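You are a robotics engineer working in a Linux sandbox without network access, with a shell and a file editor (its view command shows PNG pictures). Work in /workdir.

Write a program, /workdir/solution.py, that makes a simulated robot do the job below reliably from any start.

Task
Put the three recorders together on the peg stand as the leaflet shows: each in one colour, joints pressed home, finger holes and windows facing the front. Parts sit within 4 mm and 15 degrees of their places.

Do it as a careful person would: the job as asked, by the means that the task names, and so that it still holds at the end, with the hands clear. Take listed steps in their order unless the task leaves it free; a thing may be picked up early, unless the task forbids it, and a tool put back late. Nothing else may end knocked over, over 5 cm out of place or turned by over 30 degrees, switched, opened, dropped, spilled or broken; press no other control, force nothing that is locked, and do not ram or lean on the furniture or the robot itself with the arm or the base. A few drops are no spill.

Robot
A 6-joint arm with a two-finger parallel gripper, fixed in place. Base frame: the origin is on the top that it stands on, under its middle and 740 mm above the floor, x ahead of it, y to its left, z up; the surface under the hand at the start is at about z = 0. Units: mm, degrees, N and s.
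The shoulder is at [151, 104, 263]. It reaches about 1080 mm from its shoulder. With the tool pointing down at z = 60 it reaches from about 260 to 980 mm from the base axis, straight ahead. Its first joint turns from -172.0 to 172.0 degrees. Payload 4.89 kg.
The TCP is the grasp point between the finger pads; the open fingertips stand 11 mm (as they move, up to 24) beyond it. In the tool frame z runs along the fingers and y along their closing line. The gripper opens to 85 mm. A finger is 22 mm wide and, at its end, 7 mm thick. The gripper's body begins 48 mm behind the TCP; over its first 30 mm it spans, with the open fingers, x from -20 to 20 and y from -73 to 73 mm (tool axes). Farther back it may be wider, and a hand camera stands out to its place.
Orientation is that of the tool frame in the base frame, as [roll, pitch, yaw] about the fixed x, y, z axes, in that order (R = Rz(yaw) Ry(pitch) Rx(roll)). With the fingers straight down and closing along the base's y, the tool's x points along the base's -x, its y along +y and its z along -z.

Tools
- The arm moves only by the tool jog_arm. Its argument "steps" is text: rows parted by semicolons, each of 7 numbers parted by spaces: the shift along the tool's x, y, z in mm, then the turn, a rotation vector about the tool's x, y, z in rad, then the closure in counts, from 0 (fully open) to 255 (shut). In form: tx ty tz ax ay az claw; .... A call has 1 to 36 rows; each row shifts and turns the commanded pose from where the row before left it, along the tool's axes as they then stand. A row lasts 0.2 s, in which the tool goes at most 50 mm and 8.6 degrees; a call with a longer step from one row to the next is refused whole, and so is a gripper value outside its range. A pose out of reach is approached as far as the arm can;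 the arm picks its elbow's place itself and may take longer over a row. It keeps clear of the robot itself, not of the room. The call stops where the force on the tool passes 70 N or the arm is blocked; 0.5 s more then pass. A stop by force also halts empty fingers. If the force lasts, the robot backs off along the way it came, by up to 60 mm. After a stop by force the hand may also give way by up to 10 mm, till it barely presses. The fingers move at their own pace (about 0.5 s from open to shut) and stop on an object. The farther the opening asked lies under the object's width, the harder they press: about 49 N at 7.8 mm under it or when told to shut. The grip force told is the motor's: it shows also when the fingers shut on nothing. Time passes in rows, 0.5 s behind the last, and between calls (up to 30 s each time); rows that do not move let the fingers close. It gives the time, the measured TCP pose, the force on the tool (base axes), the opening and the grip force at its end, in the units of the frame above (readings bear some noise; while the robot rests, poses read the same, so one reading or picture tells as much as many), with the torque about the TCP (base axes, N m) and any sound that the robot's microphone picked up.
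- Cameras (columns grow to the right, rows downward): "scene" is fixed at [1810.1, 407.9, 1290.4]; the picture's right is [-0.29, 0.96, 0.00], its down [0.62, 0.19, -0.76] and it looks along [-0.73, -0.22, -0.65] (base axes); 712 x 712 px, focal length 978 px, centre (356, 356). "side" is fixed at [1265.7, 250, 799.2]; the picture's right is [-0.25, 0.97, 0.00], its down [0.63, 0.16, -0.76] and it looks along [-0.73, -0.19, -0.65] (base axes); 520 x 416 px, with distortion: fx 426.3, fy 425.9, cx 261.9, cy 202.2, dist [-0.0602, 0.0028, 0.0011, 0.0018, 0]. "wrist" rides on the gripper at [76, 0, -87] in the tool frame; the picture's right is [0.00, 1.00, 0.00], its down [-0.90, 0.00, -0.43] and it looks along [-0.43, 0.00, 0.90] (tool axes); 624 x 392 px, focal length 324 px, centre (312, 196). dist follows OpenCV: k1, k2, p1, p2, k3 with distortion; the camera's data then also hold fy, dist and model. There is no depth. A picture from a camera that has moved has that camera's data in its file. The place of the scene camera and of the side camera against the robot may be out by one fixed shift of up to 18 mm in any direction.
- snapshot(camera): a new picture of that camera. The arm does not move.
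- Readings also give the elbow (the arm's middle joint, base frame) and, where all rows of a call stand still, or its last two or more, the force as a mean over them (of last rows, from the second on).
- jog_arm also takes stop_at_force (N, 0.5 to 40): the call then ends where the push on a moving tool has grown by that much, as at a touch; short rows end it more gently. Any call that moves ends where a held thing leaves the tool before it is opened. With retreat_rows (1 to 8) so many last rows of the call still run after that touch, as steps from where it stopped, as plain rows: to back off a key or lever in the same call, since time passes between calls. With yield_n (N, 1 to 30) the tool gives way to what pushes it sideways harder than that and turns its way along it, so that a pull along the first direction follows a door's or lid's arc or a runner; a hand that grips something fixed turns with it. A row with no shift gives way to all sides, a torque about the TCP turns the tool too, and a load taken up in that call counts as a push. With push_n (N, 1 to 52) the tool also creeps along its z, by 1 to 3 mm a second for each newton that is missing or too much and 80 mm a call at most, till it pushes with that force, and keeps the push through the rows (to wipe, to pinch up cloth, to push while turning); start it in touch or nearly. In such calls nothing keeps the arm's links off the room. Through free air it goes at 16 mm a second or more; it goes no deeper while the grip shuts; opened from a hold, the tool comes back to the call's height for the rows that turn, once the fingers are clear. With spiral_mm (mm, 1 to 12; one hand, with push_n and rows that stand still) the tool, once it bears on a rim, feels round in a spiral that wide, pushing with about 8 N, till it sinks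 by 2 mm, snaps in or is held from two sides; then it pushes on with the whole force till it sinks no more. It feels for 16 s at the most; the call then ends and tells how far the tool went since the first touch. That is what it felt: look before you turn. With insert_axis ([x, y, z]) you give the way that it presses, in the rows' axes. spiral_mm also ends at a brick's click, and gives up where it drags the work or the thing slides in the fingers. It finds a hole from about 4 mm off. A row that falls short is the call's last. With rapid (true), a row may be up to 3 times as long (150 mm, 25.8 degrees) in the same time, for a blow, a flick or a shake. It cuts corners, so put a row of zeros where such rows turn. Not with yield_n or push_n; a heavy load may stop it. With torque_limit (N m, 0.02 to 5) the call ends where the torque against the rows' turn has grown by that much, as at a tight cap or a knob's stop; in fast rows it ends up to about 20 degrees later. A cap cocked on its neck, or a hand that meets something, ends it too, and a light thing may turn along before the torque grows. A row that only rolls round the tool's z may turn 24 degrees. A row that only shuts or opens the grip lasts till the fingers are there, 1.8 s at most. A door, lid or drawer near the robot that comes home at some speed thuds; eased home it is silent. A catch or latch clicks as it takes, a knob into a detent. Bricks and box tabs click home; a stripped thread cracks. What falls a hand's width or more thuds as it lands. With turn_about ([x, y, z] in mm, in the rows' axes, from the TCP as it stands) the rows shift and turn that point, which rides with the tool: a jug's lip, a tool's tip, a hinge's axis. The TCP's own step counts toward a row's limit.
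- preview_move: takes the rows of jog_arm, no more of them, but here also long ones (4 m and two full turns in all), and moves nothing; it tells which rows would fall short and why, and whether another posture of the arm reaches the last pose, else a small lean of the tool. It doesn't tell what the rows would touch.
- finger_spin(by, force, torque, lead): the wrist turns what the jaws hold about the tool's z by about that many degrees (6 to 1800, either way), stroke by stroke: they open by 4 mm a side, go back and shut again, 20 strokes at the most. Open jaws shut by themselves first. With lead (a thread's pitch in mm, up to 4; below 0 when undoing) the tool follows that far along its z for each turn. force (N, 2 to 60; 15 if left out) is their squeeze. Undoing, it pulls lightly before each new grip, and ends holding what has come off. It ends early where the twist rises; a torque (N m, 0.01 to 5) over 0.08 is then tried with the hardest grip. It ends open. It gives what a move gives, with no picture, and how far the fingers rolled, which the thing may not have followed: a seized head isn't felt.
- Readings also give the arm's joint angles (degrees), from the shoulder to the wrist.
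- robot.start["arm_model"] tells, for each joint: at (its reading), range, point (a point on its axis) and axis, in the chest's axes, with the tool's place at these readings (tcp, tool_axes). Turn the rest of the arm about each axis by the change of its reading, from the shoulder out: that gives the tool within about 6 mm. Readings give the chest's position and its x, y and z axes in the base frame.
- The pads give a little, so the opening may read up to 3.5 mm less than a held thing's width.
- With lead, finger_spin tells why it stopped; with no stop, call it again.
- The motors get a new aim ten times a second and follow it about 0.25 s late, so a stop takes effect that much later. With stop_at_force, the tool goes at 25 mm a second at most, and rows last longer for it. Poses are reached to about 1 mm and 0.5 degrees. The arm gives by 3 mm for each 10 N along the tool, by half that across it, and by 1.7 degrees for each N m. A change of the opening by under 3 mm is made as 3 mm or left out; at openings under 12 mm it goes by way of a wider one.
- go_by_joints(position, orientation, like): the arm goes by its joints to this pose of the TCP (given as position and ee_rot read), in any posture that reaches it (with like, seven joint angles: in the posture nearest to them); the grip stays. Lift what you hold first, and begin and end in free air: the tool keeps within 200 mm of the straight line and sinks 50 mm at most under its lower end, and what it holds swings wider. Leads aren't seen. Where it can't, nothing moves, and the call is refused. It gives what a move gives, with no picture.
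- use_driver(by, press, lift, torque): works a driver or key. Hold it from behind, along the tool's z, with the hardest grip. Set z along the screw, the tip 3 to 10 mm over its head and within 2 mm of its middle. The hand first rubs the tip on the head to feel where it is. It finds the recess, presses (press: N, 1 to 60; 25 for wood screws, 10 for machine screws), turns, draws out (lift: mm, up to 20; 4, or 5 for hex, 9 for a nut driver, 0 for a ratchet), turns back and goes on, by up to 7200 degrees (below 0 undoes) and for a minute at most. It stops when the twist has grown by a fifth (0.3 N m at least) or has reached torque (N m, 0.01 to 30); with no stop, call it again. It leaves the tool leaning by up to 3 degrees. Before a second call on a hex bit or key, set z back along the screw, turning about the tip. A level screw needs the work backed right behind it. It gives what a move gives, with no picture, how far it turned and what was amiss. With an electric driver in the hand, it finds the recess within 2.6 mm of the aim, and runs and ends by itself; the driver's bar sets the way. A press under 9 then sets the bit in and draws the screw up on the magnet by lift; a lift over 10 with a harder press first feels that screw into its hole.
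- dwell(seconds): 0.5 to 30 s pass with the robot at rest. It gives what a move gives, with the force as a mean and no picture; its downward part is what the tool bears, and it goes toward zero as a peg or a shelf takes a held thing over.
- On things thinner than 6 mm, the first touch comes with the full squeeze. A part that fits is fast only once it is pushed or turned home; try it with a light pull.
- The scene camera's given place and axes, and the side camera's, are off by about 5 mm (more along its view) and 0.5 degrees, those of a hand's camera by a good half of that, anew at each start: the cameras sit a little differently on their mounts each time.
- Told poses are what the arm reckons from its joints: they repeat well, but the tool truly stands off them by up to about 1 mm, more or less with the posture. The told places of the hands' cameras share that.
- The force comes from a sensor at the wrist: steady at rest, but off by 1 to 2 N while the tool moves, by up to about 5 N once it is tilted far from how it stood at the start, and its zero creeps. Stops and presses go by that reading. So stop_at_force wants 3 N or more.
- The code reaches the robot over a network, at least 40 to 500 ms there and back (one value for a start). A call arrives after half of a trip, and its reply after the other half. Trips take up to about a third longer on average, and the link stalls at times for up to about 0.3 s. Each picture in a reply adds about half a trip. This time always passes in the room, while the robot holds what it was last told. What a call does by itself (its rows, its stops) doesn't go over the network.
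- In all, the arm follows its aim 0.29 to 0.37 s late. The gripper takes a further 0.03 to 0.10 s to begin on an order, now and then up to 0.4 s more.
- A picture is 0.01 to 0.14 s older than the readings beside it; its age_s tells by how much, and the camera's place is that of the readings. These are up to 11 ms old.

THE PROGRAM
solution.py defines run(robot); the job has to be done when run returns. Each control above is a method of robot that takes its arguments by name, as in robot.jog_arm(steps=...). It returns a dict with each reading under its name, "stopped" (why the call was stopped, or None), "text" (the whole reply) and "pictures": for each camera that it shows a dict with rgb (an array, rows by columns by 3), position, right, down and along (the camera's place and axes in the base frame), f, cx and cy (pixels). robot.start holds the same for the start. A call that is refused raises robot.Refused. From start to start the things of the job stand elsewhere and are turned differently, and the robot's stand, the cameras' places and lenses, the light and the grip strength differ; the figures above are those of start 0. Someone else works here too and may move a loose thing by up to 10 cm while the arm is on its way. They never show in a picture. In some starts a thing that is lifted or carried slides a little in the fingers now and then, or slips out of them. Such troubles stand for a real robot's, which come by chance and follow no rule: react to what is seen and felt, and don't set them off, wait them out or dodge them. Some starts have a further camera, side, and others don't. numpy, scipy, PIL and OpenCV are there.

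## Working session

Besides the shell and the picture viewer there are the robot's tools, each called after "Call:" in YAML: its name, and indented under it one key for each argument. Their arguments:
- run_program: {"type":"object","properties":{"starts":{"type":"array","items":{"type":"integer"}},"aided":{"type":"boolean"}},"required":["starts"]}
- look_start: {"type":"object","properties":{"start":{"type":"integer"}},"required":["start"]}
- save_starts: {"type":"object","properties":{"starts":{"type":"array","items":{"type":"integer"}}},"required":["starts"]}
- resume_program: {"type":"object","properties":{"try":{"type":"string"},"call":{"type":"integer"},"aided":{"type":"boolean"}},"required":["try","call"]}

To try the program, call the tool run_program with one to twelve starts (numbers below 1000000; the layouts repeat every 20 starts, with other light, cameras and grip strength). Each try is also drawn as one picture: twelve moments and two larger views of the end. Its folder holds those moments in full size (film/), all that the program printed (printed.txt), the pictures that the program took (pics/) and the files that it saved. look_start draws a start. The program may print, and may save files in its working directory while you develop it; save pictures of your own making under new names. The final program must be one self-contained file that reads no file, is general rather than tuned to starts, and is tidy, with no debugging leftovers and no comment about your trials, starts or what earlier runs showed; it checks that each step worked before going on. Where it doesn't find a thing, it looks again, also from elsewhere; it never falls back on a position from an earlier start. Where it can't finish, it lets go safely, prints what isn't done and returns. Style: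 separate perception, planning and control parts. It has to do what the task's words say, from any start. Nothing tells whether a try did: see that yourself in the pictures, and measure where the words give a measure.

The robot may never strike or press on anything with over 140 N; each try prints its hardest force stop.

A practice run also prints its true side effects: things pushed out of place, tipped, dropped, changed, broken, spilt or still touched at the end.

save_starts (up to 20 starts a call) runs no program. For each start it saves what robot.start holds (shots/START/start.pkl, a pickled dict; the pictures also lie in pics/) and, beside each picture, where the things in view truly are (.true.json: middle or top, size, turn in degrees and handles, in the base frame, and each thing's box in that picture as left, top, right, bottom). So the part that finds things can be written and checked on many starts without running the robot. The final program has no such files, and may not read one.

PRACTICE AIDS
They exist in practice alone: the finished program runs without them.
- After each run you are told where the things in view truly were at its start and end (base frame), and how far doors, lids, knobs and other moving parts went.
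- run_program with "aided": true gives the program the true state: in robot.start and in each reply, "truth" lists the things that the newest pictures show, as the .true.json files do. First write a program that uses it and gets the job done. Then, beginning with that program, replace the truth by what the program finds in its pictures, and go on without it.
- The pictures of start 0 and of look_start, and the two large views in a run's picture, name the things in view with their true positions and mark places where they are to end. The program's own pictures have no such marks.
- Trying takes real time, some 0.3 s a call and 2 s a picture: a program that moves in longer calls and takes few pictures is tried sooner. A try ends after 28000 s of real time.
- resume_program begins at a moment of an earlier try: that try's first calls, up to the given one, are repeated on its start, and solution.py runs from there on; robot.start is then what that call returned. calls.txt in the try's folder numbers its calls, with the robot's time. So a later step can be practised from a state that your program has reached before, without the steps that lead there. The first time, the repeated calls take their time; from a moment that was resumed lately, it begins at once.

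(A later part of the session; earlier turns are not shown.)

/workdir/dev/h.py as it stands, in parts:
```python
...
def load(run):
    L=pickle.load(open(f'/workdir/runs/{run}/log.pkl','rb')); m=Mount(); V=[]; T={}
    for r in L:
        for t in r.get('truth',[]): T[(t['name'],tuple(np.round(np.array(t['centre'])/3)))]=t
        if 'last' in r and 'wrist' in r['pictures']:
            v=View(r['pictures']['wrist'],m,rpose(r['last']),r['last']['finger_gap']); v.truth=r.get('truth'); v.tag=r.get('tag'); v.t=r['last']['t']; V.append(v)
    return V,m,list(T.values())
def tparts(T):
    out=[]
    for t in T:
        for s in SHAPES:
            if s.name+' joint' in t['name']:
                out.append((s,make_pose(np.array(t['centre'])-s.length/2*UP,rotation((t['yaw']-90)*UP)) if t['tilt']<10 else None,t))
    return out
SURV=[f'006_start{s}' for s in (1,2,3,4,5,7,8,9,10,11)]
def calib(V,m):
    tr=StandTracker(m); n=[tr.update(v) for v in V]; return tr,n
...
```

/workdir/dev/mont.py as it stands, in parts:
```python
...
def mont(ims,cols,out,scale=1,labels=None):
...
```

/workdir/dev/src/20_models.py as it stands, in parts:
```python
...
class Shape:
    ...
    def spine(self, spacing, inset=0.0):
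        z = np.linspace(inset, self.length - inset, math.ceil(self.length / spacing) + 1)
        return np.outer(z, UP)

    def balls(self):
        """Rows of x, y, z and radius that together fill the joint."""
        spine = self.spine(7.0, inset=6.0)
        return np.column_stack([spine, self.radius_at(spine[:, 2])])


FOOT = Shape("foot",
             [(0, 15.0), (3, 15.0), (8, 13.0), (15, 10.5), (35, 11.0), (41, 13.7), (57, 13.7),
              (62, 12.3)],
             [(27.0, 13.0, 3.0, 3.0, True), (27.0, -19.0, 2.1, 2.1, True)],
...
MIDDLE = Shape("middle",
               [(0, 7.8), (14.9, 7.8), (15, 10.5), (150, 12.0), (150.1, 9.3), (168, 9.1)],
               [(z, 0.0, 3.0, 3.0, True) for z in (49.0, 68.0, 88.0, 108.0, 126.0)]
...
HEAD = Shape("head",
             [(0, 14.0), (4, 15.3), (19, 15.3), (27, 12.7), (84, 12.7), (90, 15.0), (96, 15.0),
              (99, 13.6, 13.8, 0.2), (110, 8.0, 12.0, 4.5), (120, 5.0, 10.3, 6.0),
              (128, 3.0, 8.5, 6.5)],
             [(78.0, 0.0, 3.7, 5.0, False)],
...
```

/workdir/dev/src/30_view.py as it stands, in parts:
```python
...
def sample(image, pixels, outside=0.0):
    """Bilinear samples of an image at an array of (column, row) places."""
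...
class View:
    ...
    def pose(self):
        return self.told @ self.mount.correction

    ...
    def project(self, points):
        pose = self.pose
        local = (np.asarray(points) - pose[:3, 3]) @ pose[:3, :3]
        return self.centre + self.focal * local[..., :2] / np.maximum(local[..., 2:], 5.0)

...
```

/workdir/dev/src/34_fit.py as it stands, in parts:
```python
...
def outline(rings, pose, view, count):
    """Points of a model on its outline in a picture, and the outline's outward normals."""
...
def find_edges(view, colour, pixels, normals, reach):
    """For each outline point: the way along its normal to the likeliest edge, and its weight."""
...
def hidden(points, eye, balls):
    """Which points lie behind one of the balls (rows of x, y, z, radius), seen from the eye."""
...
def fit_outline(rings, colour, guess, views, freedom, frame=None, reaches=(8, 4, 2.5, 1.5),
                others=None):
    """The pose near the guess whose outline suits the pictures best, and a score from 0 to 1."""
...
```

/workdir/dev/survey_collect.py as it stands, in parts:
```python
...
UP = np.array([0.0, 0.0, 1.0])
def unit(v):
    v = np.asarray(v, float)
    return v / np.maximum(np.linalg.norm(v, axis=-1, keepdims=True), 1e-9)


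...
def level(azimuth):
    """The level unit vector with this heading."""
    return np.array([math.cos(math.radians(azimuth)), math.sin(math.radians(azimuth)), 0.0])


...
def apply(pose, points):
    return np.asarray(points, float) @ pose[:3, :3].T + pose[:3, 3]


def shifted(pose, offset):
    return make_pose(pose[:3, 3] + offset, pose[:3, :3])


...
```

```bash
cd /workdir && cat dev/src/34_fit.py dev/src/40_kinematics.py dev/h.py dev/mont.py dev/t.py solution.py
```

```text
# ---- Poses of things, by fitting their outlines ----

# How far a fit may leave its first guess: shifts and turns along the axes of a given frame.
STANDING = np.array([20.0, 20.0, 0.4, 0.3, 0.3, 40.0])
LOOSE = np.array([20.0, 20.0, 20.0, 15.0, 15.0, 40.0])
GRIPPED = np.array([4.0, 0.6, 8.0, 1.0, 6.0, 15.0])
SEATED = np.array([3.0, 3.0, 6.0, 1.0, 1.0, 10.0])


def outline(rings, pose, view, count):
    """Points of a model on its outline in a picture, and the outline's outward normals."""
    flat = view.project(apply(pose, rings)).astype(np.float32)
    starts, ends, hulls = [], [], []
    for i in range(len(rings) - 1):
        corners = cv2.convexHull(flat[i:i + 2].reshape(-1, 2), returnPoints=False).ravel()
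        starts.append(corners + i * rings.shape[1])
        ends.append(np.concatenate([starts[-1][1:], starts[-1][:1]]))
        hulls.append(len(corners))
    starts, ends = np.concatenate(starts), np.concatenate(ends)
    flat, points = flat.reshape(-1, 2), rings.reshape(-1, 3)
    sides = flat[ends] - flat[starts]
    lengths = np.maximum(np.hypot(*sides.T), 1e-6)
    normals = sides[:, ::-1] * np.float32([1, -1]) / lengths[:, None]
    run = np.cumsum(lengths)
    marks = np.arange(0.0, run[-1] - 1e-3, max(1.5, 2 * np.ptp(flat, axis=0).sum() / count))
    side = np.searchsorted(run, marks)
    back = ((run[side] - marks) / lengths[side])[:, None]
    places = points[ends[side]] * (1 - back) + points[starts[side]] * back
    pixels = view.project(apply(pose, places)).astype(np.float32)
    beyond = pixels @ normals.T - np.sum(normals * flat[starts], 1)
    outer = np.maximum.reduceat(beyond, np.cumsum([0] + hulls[:-1]), axis=1).min(1) > -0.03
    keep = outer & (sample(view.open, pixels) > 0)
    return places[keep], normals[side][keep].astype(float)


def find_edges(view, colour, pixels, normals, reach):
    """For each outline point: the way along its normal to the likeliest edge, and its weight."""
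    steps = np.arange(-reach - 2.0, reach + 2.1, 0.5)
    places = pixels[:, None] + steps[:, None] * normals[:, None]
    shade = 20.0 * np.sqrt(sample(view.rgb, places).astype(np.float32) + 8.0)
    suits = sample(view.tint[colour], places)
    clear = ndimage.minimum_filter1d(sample(view.open, places), 7, axis=1)
    change = np.linalg.norm(ndimage.gaussian_filter1d(shade, 1.2, axis=1, order=1), axis=2)
    peak = change >= ndimage.maximum_filter1d(change, 7, axis=1)
    doubt = 0.3 if colour == "ivory" else 0.8
    weight = (peak * clear * change ** 2 / (change ** 2 + 12.0))[:, 4:-4]
    weight = weight * suits[:, :-8] * (1.0 - doubt * suits[:, 8:])
    best = np.argmax(weight * np.exp(-0.8 * (steps[4:-4] / reach) ** 2), 1)
    rows = np.arange(len(pixels))
    before, at, after = (change[rows, best + k] for k in (3, 4, 5))
    fine = 0.25 * (after - before) / np.maximum(2 * at - before - after, 1e-3)
    return steps[best + 4] + np.clip(fine, -0.25, 0.25), weight[rows, best]


def hidden(points, eye, balls):
    """Which points lie behind one of the balls (rows of x, y, z, radius), seen from the eye."""
    if balls is None or not len(balls):
        return np.zeros(len(points), bool)
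    rays, centres = points - eye, balls[:, :3] - eye
    along = unit(rays) @ centres.T
    covered = np.sum(centres ** 2, 1) - along ** 2 < (balls[:, 3] + 1.5) ** 2
    return np.any(covered & (along > 0) & (along < np.linalg.norm(rays, axis=1)[:, None]), 1)


def fit_outline(rings, colour, guess, views, freedom, frame=None, reaches=(8, 4, 2.5, 1.5),
                others=None):
    """The pose near the guess whose outline suits the pictures best, and a score from 0 to 1."""
    if frame is None:
        frame = make_pose(apply(guess, rings.reshape(-1, 3).mean(0) * UP), guess[:3, :3])
    model, values, pose, score = invert(frame) @ guess, np.zeros(6), guess, 0.0
    for reach in reaches:
        slopes, gaps, weights = [], [], []
        for view in views:
            camera = view.pose
            depth = (apply(pose, rings[:, 0]) - camera[:3, 3]) @ camera[:3, 2]
            if depth.min() < 30.0:
                continue
            points, normals = outline(rings, pose, view, 150)
            points = apply(pose, points)
            shown = ~hidden(points, camera[:3, 3], others)
            points, normals = points[shown], normals[shown]
            if len(points) < 15:
                continue
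            scale = view.focal / depth.mean()
            gap, weight = find_edges(view, colour, view.project(points), normals,
                                     max(2, round(reach * scale)))
            local = apply(invert(camera), points)
            pull = np.column_stack([normals, -np.sum(normals * local[:, :2], 1) / local[:, 2]])
            pull = (pull * view.focal / local[:, 2:]) @ camera[:3, :3].T @ frame[:3, :3]
            arm = apply(invert(frame), points) - values[:3]
            noise = math.hypot(0.6, 0.35 * scale)
            slopes.append(np.hstack([pull, np.radians(np.cross(arm, pull))]) / noise)
            gaps.append(gap / noise)
            weights.append(weight)
        if not slopes:
            return guess, 0.0
        slope, gap, weight = np.vstack(slopes), np.concatenate(gaps), np.concatenate(weights)
        step = np.zeros(6)
        for width in np.geomspace(1.5 * reach, max(1.0, reach / 4), 5):
            trust = 0.3 * weight / (1.0 + ((gap - slope @ step) / width) ** 2) ** 2
            step = np.linalg.solve(slope.T @ (slope * trust[:, None]) + np.diag(freedom ** -2.0),
                                   slope.T @ (trust * gap) - values / freedom ** 2)
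        values += step
        pose = frame @ make_pose(values[:3], rotation(values[3:])) @ model
        score = np.mean(ramp(weight, 0.1, 0.4) * ramp(np.abs(gap - slope @ step), 2.0, 1.0))
    return pose, float(score)


def find_front(shape, pose, views, others=None):
    """The turn about its bore that puts a joint's marks on the dark spots that the pictures show.

    Returns that turn, or None where the pictures leave it in doubt.
    """
    angles = np.arange(0.0, 360.0, 2.0)
    heights = [mark[0] for mark in shape.marks]
    spare = max(mark[2] for mark in shape.marks) + 5.0
    z = np.arange(min(heights) - spare, max(heights) + spare, 1.0)
    normals = np.array([level(angle) for angle in angles])
    radius = shape.radius_at(z)
    surface = apply(pose, radius[:, None, None] * normals + z[:, None, None] * UP)
    pattern, near = np.zeros(surface.shape[:2]), np.zeros(surface.shape[:2])
    for height, angle, tall, wide, is_round in shape.marks:
        along = np.abs(z - height)[:, None] + 0.0 * angles
        across = np.abs(np.radians(wrap(angles - angle))) * radius[:, None]
        beyond = (np.hypot(along, across) - wide if is_round
                  else np.maximum(along - tall, across - wide))
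        pattern = np.maximum(pattern, ramp(beyond, 0.8, -0.8))
        near = np.maximum(near, beyond < 4.0)

    def slide(image, mask):
        spectrum = np.fft.rfft(image, axis=1) * np.conj(np.fft.rfft(mask, axis=1))
        return np.fft.irfft(spectrum.sum(0), len(angles))

    match, chance = np.zeros(len(angles)), np.zeros(len(angles))
    for view in views:
        rays = view.position - surface
        distance = np.linalg.norm(rays, axis=2)
        facing = np.sum(rays * (normals @ pose[:3, :3].T), 2) / distance
        square = facing / np.maximum(facing.max(1, keepdims=True), 0.05)
        weight = (ramp(square, 0.3, 0.55) * ramp(facing, 0.15, 0.3) * facing
                  * np.minimum(view.focal / distance, 2.0) ** 2 * view.shows(surface))
        weight[weight > 0] *= ~hidden(surface[weight > 0], view.position, others)
        if weight.sum() < 20.0:
            continue
        light = sample(view.rgb, view.project(surface)).max(2).astype(float)
        dark = -np.log(light + 0.4 * np.median(light[weight > 0]) + 1.0)
        area, marked = slide(weight, near) + 1e-3, slide(weight, pattern)
        match += slide(weight * dark, pattern) - slide(weight * dark, near) * marked / area
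        chance += slide(weight, pattern ** 2) - marked ** 2 / area
    merit = match - 0.25 * chance
    best = int(np.argmax(merit))
    rival = merit[np.abs(wrap(angles - angles[best])) > 16.0].max()
    if merit[best] < 1.5 or match[best] < 0.4 * chance[best] or rival > 0.6 * merit[best]:
        return None
    before, at, after = merit[best - 1], merit[best], merit[(best + 1) % len(angles)]
    return wrap(angles[best] + (after - before) / max(2 * at - before - after, 1e-9))


# ======================================================================================
# Planning
# ======================================================================================


class Kinematics:
    """Closed-form kinematics of the arm in its elbow-up posture, from the robot's own model."""

    MOVING = [0, 1, 3, 4, 5, 6]

    def __init__(self, start):
        model = start["arm_model"]
        point = np.array(model["point"], float)[self.MOVING]
        axis = np.array(model["axis"], float)[self.MOVING]
        tcp = np.array(model["tcp"], float)
        self.shoulder = point[0] + start["chest position"]
        self.upper = np.linalg.norm(np.cross(point[2] - point[1], axis[1]))
        self.fore = np.linalg.norm(np.cross(point[3] - point[2], axis[1]))
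        self.side = (point[4] - point[0]) @ axis[1]
        self.wrist = abs((point[5] - point[4]) @ axis[4])
        self.tool = (tcp - point[4]) @ axis[5]
        limits = np.array(model["range"], float)[self.MOVING]
        self.low = np.maximum(limits[:, 0] + 5.0, [-120, -90, 16, -60, 25, -180])
        self.high = np.minimum(limits[:, 1] - 5.0, [120, 110, 152, 230, 155, 180])

    def joints(self, pose):
        """Joint angles that reach the pose well inside the limits, or None."""
        z = pose[:3, 2]
        hub = pose[:3, 3] - self.tool * z - self.shoulder
        radius = math.hypot(hub[0], hub[1])
        if radius < self.side + 40.0:
            return None
        pan = heading(hub) - math.degrees(math.asin(self.side / radius))
        out, across = level(pan), level(pan + 90.0)
        link = unit(np.cross(z, across))
        a, b = (hub - self.wrist * link) @ out, hub[2] - self.wrist * link[2]
        cosine = (a * a + b * b - self.upper ** 2 - self.fore ** 2) / (2 * self.upper * self.fore)
        if abs(cosine) > 1.0:
            return None
        elbow = math.acos(cosine)
        lift = math.atan2(a, b) - math.atan2(self.fore * math.sin(elbow),
                                             self.upper + self.fore * cosine)
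        pitch = math.degrees(lift + elbow - math.atan2(-link[2], link @ out))
        roll = math.degrees(math.atan2(link @ pose[:3, 1], -link @ pose[:3, 0]))
        joints = np.array([pan, math.degrees(lift), math.degrees(elbow), wrap(pitch - 100) + 100,
                           angle_between(z, across), roll])
        return joints if np.all((joints >= self.low) & (joints <= self.high)) else None

    def chain(self, joints):
        """The tool's pose, and the places of elbow, forearm's end and both wrist joints."""
        lift, elbow, pitch, swing = np.radians(joints[1:5])
        out, across = level(joints[0]), level(joints[0] + 90.0)
        knee = self.shoulder + self.upper * (math.sin(lift) * out + math.cos(lift) * UP)
        end = knee + self.fore * (math.sin(lift + elbow) * out + math.cos(lift + elbow) * UP)
        link = math.cos(lift + elbow - pitch) * out - math.sin(lift + elbow - pitch) * UP
        hub = end + self.side * across + self.wrist * link
        z = math.cos(swing) * across - math.sin(swing) * np.cross(link, across)
        pose = spun(make_pose(hub + self.tool * z, axes_from(z, -link)), joints[5])
        return pose, np.array([knee, end, end + self.side * across, hub])

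    def bearing(self, point):
        return heading(point - self.shoulder)

    def around(self, azimuth, radius, height):
        """A point in cylinder coordinates about the arm's first joint."""
        return np.append(self.shoulder[:2], height) + radius * level(azimuth)

    def within_reach(self, pose):
        """The pose, leant outward and drawn inward as far as the arm needs, or None."""
        out = level(self.bearing(pose[:3, 3]))
        for amount in range(0, 25, 3):
            tried = make_pose(pose[:3, 3] - 4.0 * amount * out,
                              rotation(amount * np.cross(out, UP)) @ pose[:3, :3])
            if self.joints(tried) is not None:
                return tried
        return None

    def sweep(self, first, last):
        """Poses on the straight way in joint space between two sets of joint angles."""
        change = np.abs(last - first)
        count = max(1, math.ceil(max(change[:3].sum() / 3.0, change[3:].max() / 6.0)))
        return [self.chain(first + (last - first) * (i + 1) / count)[0] for i in range(count)]


import sys,glob,pickle,time; sys.path.insert(0,'/workdir/dev')
from mont import mont
for f in sorted(glob.glob('/workdir/dev/src/*.py')): exec(compile(open(f).read(),f,'exec'))
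def rpose(r): return make_pose(r['position'],Rotation.from_euler('xyz',r['ee_rot'],degrees=True).as_matrix())
def load(run):
    L=pickle.load(open(f'/workdir/runs/{run}/log.pkl','rb')); m=Mount(); V=[]; T={}
    for r in L:
        for t in r.get('truth',[]): T[(t['name'],tuple(np.round(np.array(t['centre'])/3)))]=t
        if 'last' in r and 'wrist' in r['pictures']:
            v=View(r['pictures']['wrist'],m,rpose(r['last']),r['last']['finger_gap']); v.truth=r.get('truth'); v.tag=r.get('tag'); v.t=r['last']['t']; V.append(v)
    return V,m,list(T.values())
def tparts(T):
    out=[]
    for t in T:
        for s in SHAPES:
            if s.name+' joint' in t['name']:
                out.append((s,make_pose(np.array(t['centre'])-s.length/2*UP,rotation((t['yaw']-90)*UP)) if t['tilt']<10 else None,t))
    return out
SURV=[f'006_start{s}' for s in (1,2,3,4,5,7,8,9,10,11)]
def calib(V,m):
    tr=StandTracker(m); n=[tr.update(v) for v in V]; return tr,n
def draw(v,items,scale=3,crop=None,pad=14):
    im=cv2.resize(v.rgb[:,:,::-1],None,fx=scale,fy=scale,interpolation=cv2.INTER_CUBIC); al=[]
    for rings,pose in items:
        p,n=outline(rings,pose,v,150); px=v.project(apply(pose,p)); al.append(px)
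        for q in px: cv2.circle(im,tuple(np.round(((q+.5)*scale-.5)*4).astype(int).tolist()),3,(0,255,0),-1,shift=2)
    if crop:
        a=np.vstack(al[:1])
        if len(a)<10: return None
        c=(a.min(0)+a.max(0))/2; r=np.ptp(a,axis=0).max()/2+pad
        im=cv2.resize(cv2.getRectSubPix(im,(int(2*r*scale),)*2,tuple(((c+.5)*scale).tolist())),(crop,crop),interpolation=cv2.INTER_AREA)
    return im
import cv2,sys,numpy as np
def mont(ims,cols,out,scale=1,labels=None):
    ims=[cv2.imread(i) if isinstance(i,str) else i for i in ims]
    if scale!=1: ims=[cv2.resize(i,None,fx=scale,fy=scale,interpolation=cv2.INTER_CUBIC if scale>1 else cv2.INTER_AREA) for i in ims]
    h=max(i.shape[0] for i in ims);w=max(i.shape[1] for i in ims)
    rows=-(-len(ims)//cols); M=np.zeros((rows*h,cols*w,3),np.uint8)
    for k,i in enumerate(ims):
        M[k//cols*h:k//cols*h+i.shape[0],k%cols*w:k%cols*w+i.shape[1]]=i
        if labels: cv2.putText(M,str(labels[k]),(k%cols*w+3,k//cols*h+14),0,0.5,(0,255,255),1)
    cv2.imwrite(out,M)
if __name__=='__main__':
    mont(sys.argv[3:],int(sys.argv[1]),'/workdir/dev/z.png',float(sys.argv[2]),[a.split('/')[-1][:-4] for a in sys.argv[3:]])
import json,glob
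def truth(s):
    T={}
    for f in glob.glob(f'/workdir/shots/{s}/pics/*.true.json'):
        for t in json.load(open(f))['things']:
            T[(t['name'],tuple(t.get('centre',t.get('top',[]))))]=t
    return [T[k] for k in sorted(T)]
if __name__=='__main__':
  for s in range(20):
    print('--',s)
    o=[]
    for t in truth(s):
        n=t['name'].replace('recorder ','').replace(' joint','')
        o.append(f"{n}{[int(x) for x in t['centre']]}y{t['yaw']:.0f}"+(f" T{t['tilt']} z{t['foot_top_z']} {[(k,v) for k,v in t.items() if k not in ('name','centre','size','yaw','tilt','foot_top_z','box')]}" if t['tilt'] else ''))
    print('; '.join(o).replace(', ',','))
"""Assemble three recorders on their peg stand: feet first, then middles, then heads.

Parts of this file: geometry and models, perception, planning, control, and the job itself.
Lengths are in mm, angles in degrees, forces in N. A pose is a 4 x 4 matrix in the base frame.
"""
import itertools
import math
from dataclasses import dataclass, field

import cv2
import numpy as np
from scipy import ndimage
from scipy.optimize import least_squares
from scipy.spatial.transform import Rotation

# ======================================================================================
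# Geometry
# ======================================================================================

UP = np.array([0.0, 0.0, 1.0])


def unit(v):
    v = np.asarray(v, float)
    return v / np.maximum(np.linalg.norm(v, axis=-1, keepdims=True), 1e-9)


def wrap(angle):
    return (angle + 180.0) % 360.0 - 180.0


def heading(v):
    return math.degrees(math.atan2(v[1], v[0]))


def level(azimuth):
    """The level unit vector with this heading."""
    return np.array([math.cos(math.radians(azimuth)), math.sin(math.radians(azimuth)), 0.0])


def angle_between(a, b):
    return math.degrees(math.acos(float(np.clip(unit(a) @ unit(b), -1.0, 1.0))))


def rotation(vector):
    """Rotation matrix of a rotation vector in degrees."""
    return cv2.Rodrigues(np.radians(np.asarray(vector, float)))[0]


def turn_between(a, b):
    """Rotation vector in degrees, in the axes of pose a, that leads to pose b."""
    return Rotation.from_matrix(a[:3, :3].T @ b[:3, :3]).as_rotvec(degrees=True)


def make_pose(position=(0.0, 0.0, 0.0), axes=None):
    pose = np.eye(4)
    pose[:3, 3] = position
    if axes is not None:
        pose[:3, :3] = axes
    return pose


def axes_from(z, x_hint):
    z = unit(z)
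    x = unit(x_hint - (x_hint @ z) * z)
    return np.column_stack([x, np.cross(z, x), z])


def invert(pose):
    return make_pose(-pose[:3, :3].T @ pose[:3, 3], pose[:3, :3].T)


def apply(pose, points):
    return np.asarray(points, float) @ pose[:3, :3].T + pose[:3, 3]


def shifted(pose, offset):
    return make_pose(pose[:3, 3] + offset, pose[:3, :3])


def spun(pose, angle):
    """The pose turned about its own z."""
    return pose @ make_pose(axes=rotation(angle * UP))


def blend(a, b, share):
    return make_pose(a[:3, 3] + share * (b[:3, 3] - a[:3, 3]),
                     a[:3, :3] @ rotation(share * turn_between(a, b)))


def separation(a, b):
    """Distance and angle between two poses."""
    return np.linalg.norm(a[:3, 3] - b[:3, 3]), np.linalg.norm(turn_between(a, b))


def line(a, b, step, turn=7.5):
    """Poses from a (left out) to b, at most step and turn apart."""
    distance, angle = separation(a, b)
    count = max(1, math.ceil(distance / step), math.ceil(angle / turn))
    return [blend(a, b, (i + 1) / count) for i in range(count)]


def box_corners(low, high):
    return np.array(list(itertools.product(*zip(low, high))), float)


def hand_down(azimuth, lean=0.0):
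    """Tool axes with the camera's side at this azimuth; lean tips the fingers away from it."""
    return axes_from(-UP, level(azimuth)) @ rotation([0.0, -lean, 0.0])


# ======================================================================================
# Planning
# ======================================================================================


class Kinematics:
    """Closed-form kinematics of the arm in its elbow-up posture, from the robot's own model."""

    MOVING = [0, 1, 3, 4, 5, 6]

    def __init__(self, start):
        model = start["arm_model"]
        point = np.array(model["point"], float)[self.MOVING]
        axis = np.array(model["axis"], float)[self.MOVING]
        tcp = np.array(model["tcp"], float)
        self.shoulder = point[0] + start["chest position"]
        self.upper = np.linalg.norm(np.cross(point[2] - point[1], axis[1]))
        self.fore = np.linalg.norm(np.cross(point[3] - point[2], axis[1]))
        self.side = (point[4] - point[0]) @ axis[1]
        self.wrist = abs((point[5] - point[4]) @ axis[4])
        self.tool = (tcp - point[4]) @ axis[5]
        limits = np.array(model["range"], float)[self.MOVING]
        self.low = np.maximum(limits[:, 0] + 5.0, [-120, -90, 16, -60, 25, -180])
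        self.high = np.minimum(limits[:, 1] - 5.0, [120, 110, 152, 230, 155, 180])

    def joints(self, pose):
        """Joint angles that reach the pose well inside the limits, or None."""
        z = pose[:3, 2]
        hub = pose[:3, 3] - self.tool * z - self.shoulder
        radius = math.hypot(hub[0], hub[1])
        if radius < self.side + 40.0:
            return None
        pan = heading(hub) - math.degrees(math.asin(self.side / radius))
        out, across = level(pan), level(pan + 90.0)
        link = unit(np.cross(z, across))
        a, b = (hub - self.wrist * link) @ out, hub[2] - self.wrist * link[2]
        cosine = (a * a + b * b - self.upper ** 2 - self.fore ** 2) / (2 * self.upper * self.fore)
        if abs(cosine) > 1.0:
            return None
        elbow = math.acos(cosine)
        lift = math.atan2(a, b) - math.atan2(self.fore * math.sin(elbow),
                                             self.upper + self.fore * cosine)
        pitch = math.degrees(lift + elbow - math.atan2(-link[2], link @ out))
        roll = math.degrees(math.atan2(link @ pose[:3, 1], -link @ pose[:3, 0]))
        joints = np.array([pan, math.degrees(lift), math.degrees(elbow), wrap(pitch - 100) + 100,
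                           angle_between(z, across), roll])
        return joints if np.all((joints >= self.low) & (joints <= self.high)) else None

    def chain(self, joints):
        """The tool's pose, and the places of elbow, forearm's end and both wrist joints."""
        lift, elbow, pitch, swing = np.radians(joints[1:5])
        out, across = level(joints[0]), level(joints[0] + 90.0)
        knee = self.shoulder + self.upper * (math.sin(lift) * out + math.cos(lift) * UP)
        end = knee + self.fore * (math.sin(lift + elbow) * out + math.cos(lift + elbow) * UP)
        link = math.cos(lift + elbow - pitch) * out - math.sin(lift + elbow - pitch) * UP
        hub = end + self.side * across + self.wrist * link
        z = math.cos(swing) * across - math.sin(swing) * np.cross(link, across)
        pose = spun(make_pose(hub + self.tool * z, axes_from(z, -link)), joints[5])
        return pose, np.array([knee, end, end + self.side * across, hub])

    def bearing(self, point):
        return heading(point - self.shoulder)

    def around(self, azimuth, radius, height):
        """A point in cylinder coordinates about the arm's first joint."""
        return np.append(self.shoulder[:2], height) + radius * level(azimuth)

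    def within_reach(self, pose):
        """The pose, leant outward and drawn inward as far as the arm needs, or None."""
        out = level(self.bearing(pose[:3, 3]))
        for amount in range(0, 25, 3):
            tried = make_pose(pose[:3, 3] - 4.0 * amount * out,
                              rotation(amount * np.cross(out, UP)) @ pose[:3, :3])
            if self.joints(tried) is not None:
                return tried
        return None

    def sweep(self, first, last):
        """Poses on the straight way in joint space between two sets of joint angles."""
        change = np.abs(last - first)
        count = max(1, math.ceil(max(change[:3].sum() / 3.0, change[3:].max() / 6.0)))
        return [self.chain(first + (last - first) * (i + 1) / count)[0] for i in range(count)]


import pickle,time
def run(robot):
    K=Kinematics(robot.start); log=[robot.start]; st={'r':robot.start}
    def P(r): return make_pose(r['position'],Rotation.from_euler('xyz',r['ee_rot'],degrees=True).as_matrix())
    def follow(poses):
        a=P(st['r']); rows=[]
        for p in poses:
            for b in line(a,p,48,8.3):
                rows.append(' '.join(f'{v:.5f}' for v in np.r_[(invert(a)@b)[:3,3],np.radians(turn_between(a,b))])+' 0'); a=b
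        for i in range(0,len(rows),36): st['r']=robot.jog_arm(steps=';'.join(rows[i:i+36]))
        print(st['r']['t'],np.round(separation(P(st['r']),a),1),st['r']['stopped'],np.round(np.abs(K.joints(a)-np.array(st['r']['joint angles'])[K.MOVING]).max(),1))
    def view(p):
        follow(K.sweep(np.array(st['r']['joint angles'])[K.MOVING],K.joints(p)))
        r=dict(robot.snapshot(camera='wrist')); r['last']=st['r']; log.append(r)
    t0=time.time()
    p=P(robot.start); p[2,3]=440; follow([p])
    S=np.array([t['centre'] for t in robot.start['truth'] if 'stand' in t['name']][0]); az=K.bearing(S)
    for d in (-60,-30,0,30,60): view(make_pose(K.around(np.clip(az+d,-90,90),450,450),hand_down(az+d+180,-5)))
    for d in (55,33,11,-11,-33,-55): view(make_pose(K.around(np.clip(az+d,-90,90),740,420),hand_down(az+d+75*np.sign(d))))
    for d in (-60,60): view(make_pose(np.append(S[:2],330)+40*level(az+180+d),hand_down(az+180+d)))
    pickle.dump(log,open('log.pkl','wb')); print('real',time.time()-t0, ' '*1500)
```

View /workdir/start0/pics/000_scene.png

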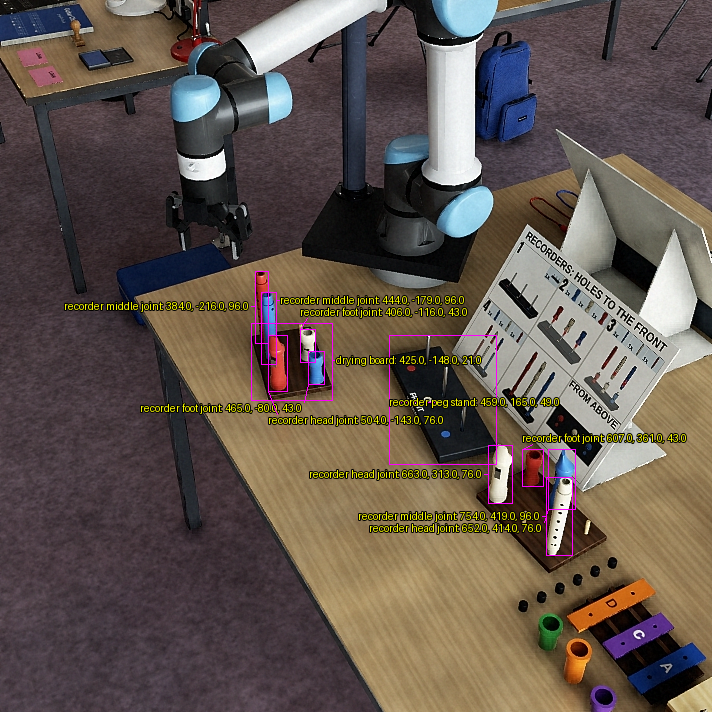

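```bash
cd /workdir && rm -f dev/z.png && python -c "
exec(open('dev/h.py').read())
V,m,T=load('006_start7')
mont([v.rgb[:,:,::-1] for v in V[:12]],3,'dev/z.png',1,list(range(12)))
print([ (t['name'],t['centre'],t['size'],t['tilt']) for t in T])
"
```

```text
Traceback (most recent call last):
  File "<string>", line 5, in <module>
    print([ (t['name'],t['centre'],t['size'],t['tilt']) for t in T])
                                   ~^^^^^^^^
KeyError: 'size'
```

View /workdir/dev/z.png

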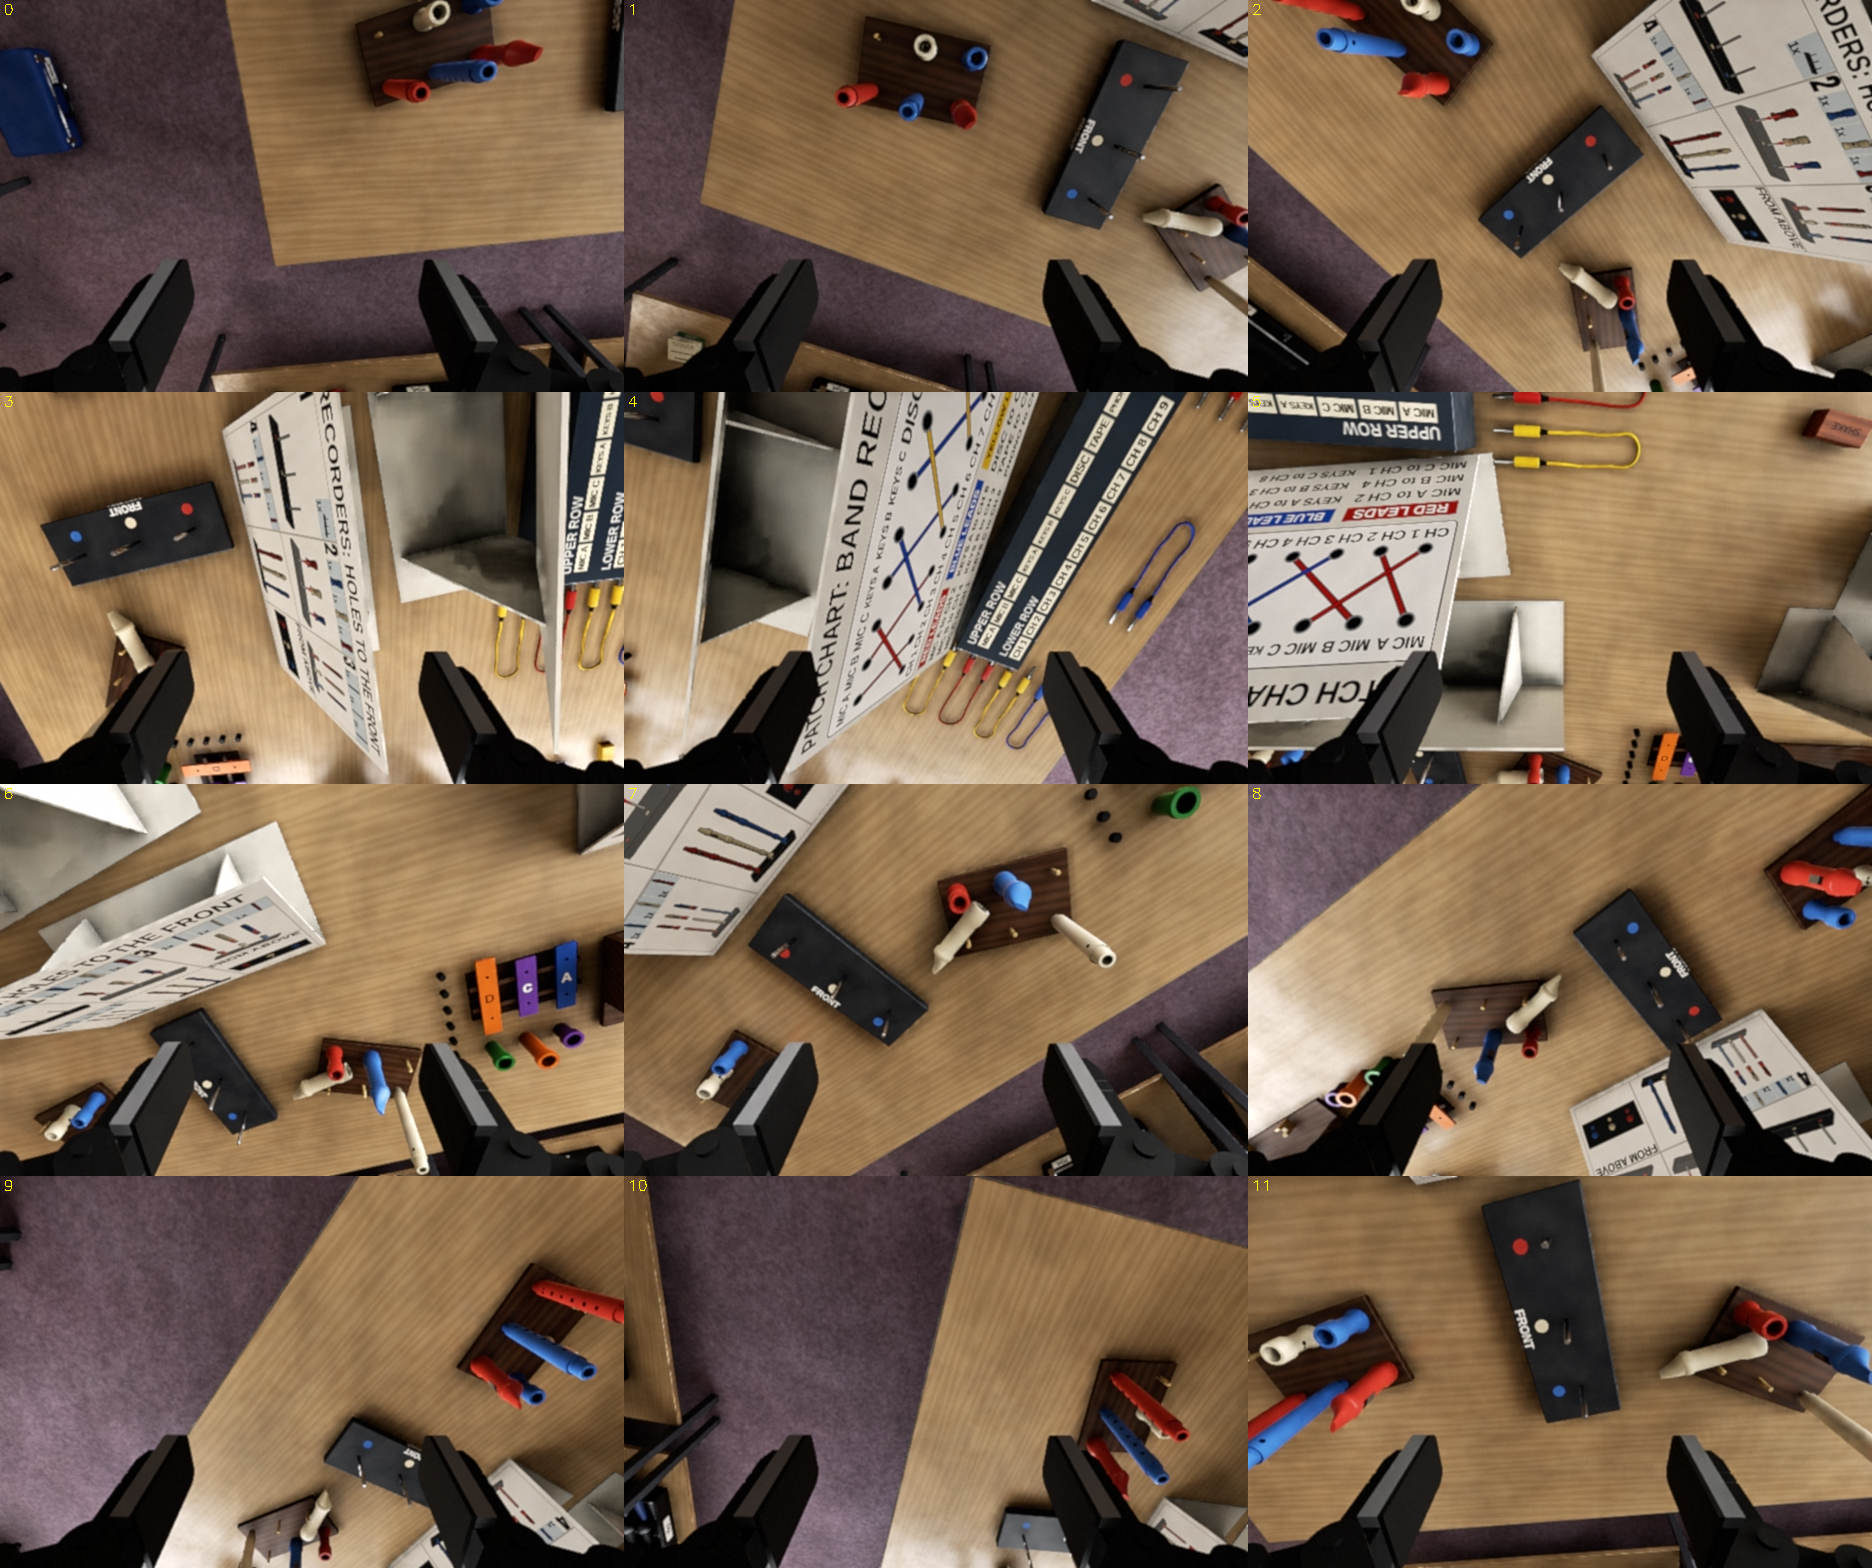

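```bash
cd /workdir && cat > dev/a.py <<'E'
exec(open('/workdir/dev/h.py').read())
np.set_printoptions(precision=1,suppress=True,linewidth=200)
rng=np.random.default_rng(0)
for run in SURV[:4]:
    V,m,T=load(run); tr,n=calib(V,m); print(run,m.error)
    for s,p,t in tparts(T):
        if p is None: continue
        c=max(COLOURS,key=lambda c:sum(sample(v.tint[c],v.project(apply(p,s.spine(10)))).sum()*(0.5 if c=='ivory' else 1) for v in V))
        a,sa=fit_outline(s.rings,c,p,V,STANDING)
        o=[]
        for k in range(3):
            g=shifted(p,5*level(rng.uniform(0,360)))
            b,sb=fit_outline(s.rings,c,g,V,STANDING); o.append(np.linalg.norm(b[:3,3]-a[:3,3]))
        print(f'{s.name:7}{c:6}',a[:3,3]-p[:3,3],round(sa,2),np.array(o))
E
python dev/a.py
```

```text
006_start1 [ 0.2  0.7  0.7 -0.1  0.2  0.1]
foot   red    [ 1.3 -1.1 -0.2] 0.84 [0. 0. 0.]
foot   ivory  [1.  0.2 0.2] 0.87 [0. 0. 0.]
foot   blue   [0.4 0.2 0.2] 0.88 [0. 0. 0.]
middle red    [ 0.8 -0.5 -0. ] 0.81 [0.  0.1 0. ]
head   red    [ 0.6 -0.6 -0.4] 0.84 [0. 0. 0.]
middle ivory  [ 0.5 -1.1 -0.1] 0.85 [0.1 0.  0.1]
middle blue   [ 0.9 -0.5  0. ] 0.8 [0.  0.1 0. ]
head   blue   [ 0.6 -0.1 -0.4] 0.68 [0. 0. 0.]
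006_start2 [ 2.1  2.2 -3.1 -0.1 -0.2 -0.2]
foot   red    [-0.5  0.4  0. ] 0.58 [0.  0.1 0.1]
foot   ivory  [-1.3  0.9  0.2] 0.5 [0.1 0.4 0.2]
foot   blue   [0.3 1.5 0.1] 0.61 [0.  0.  0.1]
middle red    [-0.5  1.5 -0.1] 0.67 [0.1 0.  0.1]
head   red    [-0.4  1.5 -0.3] 0.68 [0. 0. 0.]
middle ivory  [-0.4  1.5  0. ] 0.68 [0.1 0.2 0.1]
middle blue   [-0.8  1.4 -0. ] 0.63 [0. 0. 0.]
006_start3 [ 2.4  2.2 -4.5 -0.2  0.2 -0.1]
foot   red    [-0.5  0.3  0. ] 0.73 [0.  0.1 0.1]
foot   ivory  [0.5 1.1 0.2] 0.65 [0.1 0.1 0.1]
foot   blue   [0.  1.1 0.1] 0.73 [0. 0. 0.]
middle red    [-0.1  0.6  0.1] 0.81 [0.  0.1 0.1]
head   red    [ 0.3  0.9 -0.6] 0.79 [0.  0.  0.1]
middle ivory  [ 0.3  0.6 -0.1] 0.76 [0.1 0.1 0.1]
middle blue   [-0.3  1.1  0.1] 0.78 [0.1 0.  0. ]
head   blue   [-0.1  1.1 -0.3] 0.72 [0. 0. 0.]
006_start4 [ 0.9  1.7  6.5  0.4 -0.1  0.1]
foot   red    [-0.   0.7 -0. ] 0.67 [0.1 0.1 0.1]
foot   ivory  [ 0.  -0.6  0.2] 0.61 [1.2 0.4 0.1]
foot   blue   [ 0.4  1.1 -0.1] 0.67 [0.  0.  0.1]
middle red    [ 0.1  0.6 -0. ] 0.8 [0.4 0.2 0. ]
head   red    [ 0.4  1.2 -0.2] 0.66 [0. 0. 0.]
middle ivory  [ 0.4  1.8 -0. ] 0.79 [0.2 0.2 0.1]
middle blue   [ 0.   1.  -0.1] 0.73 [0.2 0.2 0. ]
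head   blue   [-0.7  1.6 -0.4] 0.57 [0. 0. 0.]
```

```bash
cd /workdir && cat >> dev/h.py <<'E'
def tcolour(s,p,V): return max(COLOURS,key=lambda c:sum(sample(v.tint[c],v.project(apply(p,s.spine(10)))).sum()*(0.5 if c=='ivory' else 1) for v in V))
def wballs(s,p):
    b=s.balls(); return np.column_stack([apply(p,b[:,:3]),b[:,3]])
np.set_printoptions(precision=2,suppress=True,linewidth=220)
E
cat > dev/a.py <<'E'
exec(open('/workdir/dev/h.py').read())
R={s.name:[] for s in SHAPES}
for run in SURV:
    V,m,T=load(run); tr,n=calib(V,m)
    P=[(s,p,tcolour(s,p,V)) for s,p,t in tparts(T) if p is not None]
    for i,(s,p,c) in enumerate(P):
        oth=np.vstack([wballs(a,b) for j,(a,b,_) in enumerate(P) if j!=i])
        a,sa=fit_outline(s.rings,c,p,V,np.array([20,20,.2,.2,.2,.5]),others=oth)
        for v in V:
            d=(a[:3,3]-v.position)@v.pose[:3,2]
            if d<100: continue
            pts,nr=outline(s.rings,a,v,150)
            if len(pts)<15: continue
            w=apply(a,pts); ok=~hidden(w,v.position,oth)
            g,wt=find_edges(v,c,v.project(w),nr,3)
            dep=(w-v.position)@v.pose[:3,2]
            ax=v.project(w+UP)-v.project(w)
            R[s.name].append(np.column_stack([pts,g,wt*ok,dep/v.focal,np.sum(unit(ax)*nr,1),np.full(len(g),COLOURS.index(c)),np.full(len(g),SURV.index(run))]))
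pickle.dump(R,open('dev/res.pkl','wb'))
for s in SHAPES:
    A=np.vstack(R[s.name]); A=A[A[:,4]>0.4]
    print(s.name,'by colour px',[round(np.median(A[A[:,7]==k,3]),2) for k in range(3)],'by run',np.array([np.median(A[A[:,8]==k,3]) for k in range(10)]))
    S=A[np.abs(A[:,6])<0.5]
    print(' '.join(f'{z}:{np.median((S[:,3]*S[:,5])[k]):.1f}({k.sum()})' for z in range(0,int(s.length)+3,4) for k in [np.abs(S[:,2]-z)<=2] if k.sum()>20))
    print('top',np.median((A[:,3]*A[:,5])[A[:,6]>0.8]),'bottom',np.median((A[:,3]*A[:,5])[A[:,6]<-0.8]))
E
python dev/a.py
```

```text
foot by colour px [np.float64(0.16), np.float64(0.43), np.float64(0.32)] by run [0.35 0.44 0.23 0.48 0.26 0.38 0.12 0.27 0.44 0.24]
0:0.3(1229) 4:0.3(2197) 8:0.5(135) 12:0.6(111) 16:0.7(54) 20:0.7(261) 24:0.6(312) 28:0.4(300) 32:0.4(147) 36:-0.0(23) 40:0.4(1763) 44:0.5(396) 48:0.5(402) 52:0.4(392) 56:0.6(2074) 60:1.0(427) 64:0.8(123)
top 0.7151610687206273 bottom 0.34062152482248464
middle by colour px [np.float64(-0.06), np.float64(0.17), np.float64(0.03)] by run [-0.02 -0.07  0.08 -0.05  0.03  0.12  0.14  0.18  0.13  0.06]
0:-0.3(261) 4:0.2(144) 8:0.4(68) 16:0.4(1149) 20:0.5(312) 24:0.3(314) 28:0.2(322) 32:0.1(308) 36:0.2(312) 40:0.1(317) 44:-0.0(319) 48:-0.0(313) 52:0.1(292) 56:0.0(313) 60:-0.0(294) 64:-0.0(299) 68:0.0(293) 72:-0.0(285) 76:-0.0(290) 80:0.0(282) 84:0.0(292) 88:0.1(269) 92:0.0(255) 96:-0.0(256) 100:-0.0(259) 104:-0.1(238) 108:-0.0(233) 112:-0.0(240) 116:-0.0(231) 120:-0.1(229) 124:-0.0(215) 128:0.0(219) 132:-0.0(199) 136:-0.1(208) 140:0.0(202) 144:-0.2(202) 148:-0.0(1173) 152:-0.0(1002) 156:0.6(61) 160:0.6(150) 164:0.6(152) 168:0.3(273)
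top 0.019717943781498812 bottom -0.13040756442634382
head by colour px [np.float64(0.2), np.float64(0.41), np.float64(0.07)] by run [0.2  0.09 0.17 0.14 0.15 0.01 0.3  0.02 0.03 0.14]
0:0.4(68) 4:0.5(1121) 8:0.5(202) 12:0.5(202) 16:0.5(226) 20:0.6(1259) 24:0.7(95) 28:0.5(45) 32:0.5(184) 36:0.3(218) 40:0.3(226) 44:0.3(213) 48:0.3(197) 52:0.2(188) 56:0.1(178) 60:-0.0(180) 64:-0.0(173) 68:-0.1(179) 72:-0.1(183) 76:-0.0(175) 80:0.1(141) 88:0.6(1145) 92:0.5(1261) 96:0.3(1211) 100:-0.2(43) 104:-0.1(138) 108:-0.2(248) 112:-0.3(285) 116:-0.6(190) 120:-0.7(309) 124:-0.9(214) 128:-0.5(158)
top -0.12007803848398163 bottom 0.3820481039590636
```

```bash
cd /workdir && python - <<'E'
import re
s=open('dev/src/20_models.py').read()
s=s.replace("""[(0, 15.0), (3, 15.0), (8, 13.0), (15, 10.5), (35, 11.0), (41, 13.7), (57, 13.7),
              (62, 12.3)]""","""[(0, 15.1), (3, 15.1), (8, 13.3), (15, 11.0), (35, 11.2), (41, 13.9), (57, 14.0),
              (62, 13.0)]""")
s=s.replace("[(0, 7.8), (14.9, 7.8), (15, 10.5), (150, 12.0), (150.1, 9.3), (168, 9.1)]","[(0, 7.8), (14.9, 8.2), (15, 10.8), (150, 12.0), (150.1, 9.8), (168, 9.5)]")
s=s.replace("""[(0, 14.0), (4, 15.3), (19, 15.3), (27, 12.7), (84, 12.7), (90, 15.0), (96, 15.0),
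              (99, 13.6, 13.8, 0.2), (110, 8.0, 12.0, 4.5), (120, 5.0, 10.3, 6.0),
              (128, 3.0, 8.5, 6.5)]""","""[(0, 14.2), (4, 15.6), (19, 15.6), (27, 13.1), (84, 12.5), (90, 15.3), (96, 15.2),
              (99, 13.4, 13.6, 0.2), (110, 7.8, 11.7, 4.5), (120, 4.6, 9.7, 6.0),
              (128, 2.7, 8.0, 6.5)]""")
open('dev/src/20_models.py','w').write(s)
E
python - <<'E'
import pickle
for run in ('004_start0','005_start0'):
    L=pickle.load(open(f'/workdir/runs/{run}/log.pkl','rb'))
    print(run,len(L),type(L[0]))
    for i,r in enumerate(L[:60]):
        print(i,[k for k in r.keys()][:8] if isinstance(r,dict) else type(r), r.get('tag') if isinstance(r,dict) else '')
E
```

```text
004_start0 22 <class 'dict'>
0 ['stopped', 'text', 'taken', 'truth', 'pictures', 'tag', 'last'] stand
1 ['stopped', 'text', 'taken', 'truth', 'pictures', 'tag', 'last'] stand
2 ['stopped', 'text', 'taken', 'truth', 'pictures', 'tag', 'last'] stand
3 ['stopped', 'text', 'taken', 'truth', 'pictures', 'tag', 'last'] stand
4 ['stopped', 'text', 'taken', 'truth', 'pictures', 'tag', 'last'] stand
5 ['stopped', 'text', 'taken', 'truth', 'pictures', 'tag', 'last'] stand
6 ['stopped', 'text', 'taken', 'truth', 'pictures', 'tag', 'last'] stand
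7 ['stopped', 'text', 'taken', 'truth', 'pictures', 'tag', 'last'] stand
8 ['stopped', 'text', 'taken', 'truth', 'pictures', 'tag', 'last'] stand
9 ['stopped', 'text', 'taken', 'truth', 'pictures', 'tag', 'last'] board
10 ['stopped', 'text', 'taken', 'truth', 'pictures', 'tag', 'last'] board
11 ['stopped', 'text', 'taken', 'truth', 'pictures', 'tag', 'last'] board
12 ['stopped', 'text', 'taken', 'truth', 'pictures', 'tag', 'last'] board
13 ['stopped', 'text', 'taken', 'truth', 'pictures', 'tag', 'last'] board
14 ['stopped', 'text', 'taken', 'truth', 'pictures', 'tag', 'last'] foot
15 ['stopped', 'text', 'taken', 'truth', 'pictures', 'tag', 'last'] foot
16 ['stopped', 'text', 'taken', 'truth', 'pictures', 'tag', 'last'] head
17 ['stopped', 'text', 'taken', 'truth', 'pictures', 'tag', 'last'] head
18 ['stopped', 'text', 'taken', 'truth', 'pictures', 'tag', 'last'] 
19 ['stopped', 'text', 'taken', 'truth', 'pictures', 'tag', 'last'] 
20 ['stopped', 'text', 'taken', 'truth', 'pictures', 'tag', 'last'] 
21 ['stopped', 'text', 'taken', 'truth', 'pictures', 'tag', 'last'] 
005_start0 19 <class 'dict'>
0 ['stopped', 'text', 'taken', 'truth', 'pictures', 'tag', 'last'] 
1 ['stopped', 'text', 'taken', 'truth', 'pictures', 'tag', 'last'] 
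2 ['stopped', 'text', 'taken', 'truth', 'pictures', 'tag', 'last'] 
3 ['stopped', 'text', 'taken', 'truth', 'pictures', 'tag', 'last'] 
4 ['stopped', 'text', 'taken', 'truth', 'pictures', 'tag', 'last'] 
5 ['stopped', 'text', 'taken', 'truth', 'pictures', 'tag', 'last'] 
6 ['stopped', 'text', 'taken', 'truth', 'pictures', 'tag', 'last'] 
7 ['stopped', 'text', 'taken', 'truth', 'pictures', 'tag', 'last'] 
8 ['stopped', 'text', 'taken', 'truth', 'pictures', 'tag', 'last'] 
9 ['stopped', 'text', 'taken', 'truth', 'pictures', 'tag', 'last'] 
10 ['stopped', 'text', 'taken', 'truth', 'pictures', 'tag', 'last'] 
11 ['stopped', 'text', 'taken', 'truth', 'pictures', 'tag', 'last'] 
12 ['stopped', 'text', 'taken', 'truth', 'pictures', 'tag', 'last'] 
13 ['stopped', 'text', 'taken', 'truth', 'pictures', 'tag', 'last'] 
14 ['stopped', 'text', 'taken', 'truth', 'pictures', 'tag', 'last'] 
15 ['stopped', 'text', 'taken', 'truth', 'pictures', 'tag', 'last'] 
16 ['stopped', 'text', 'taken', 'truth', 'pictures', 'tag', 'last'] 
17 ['stopped', 'text', 'taken', 'truth', 'pictures', 'tag', 'last'] 
18 ['stopped', 'text', 'taken', 'truth', 'pictures', 'tag', 'last'] 
```

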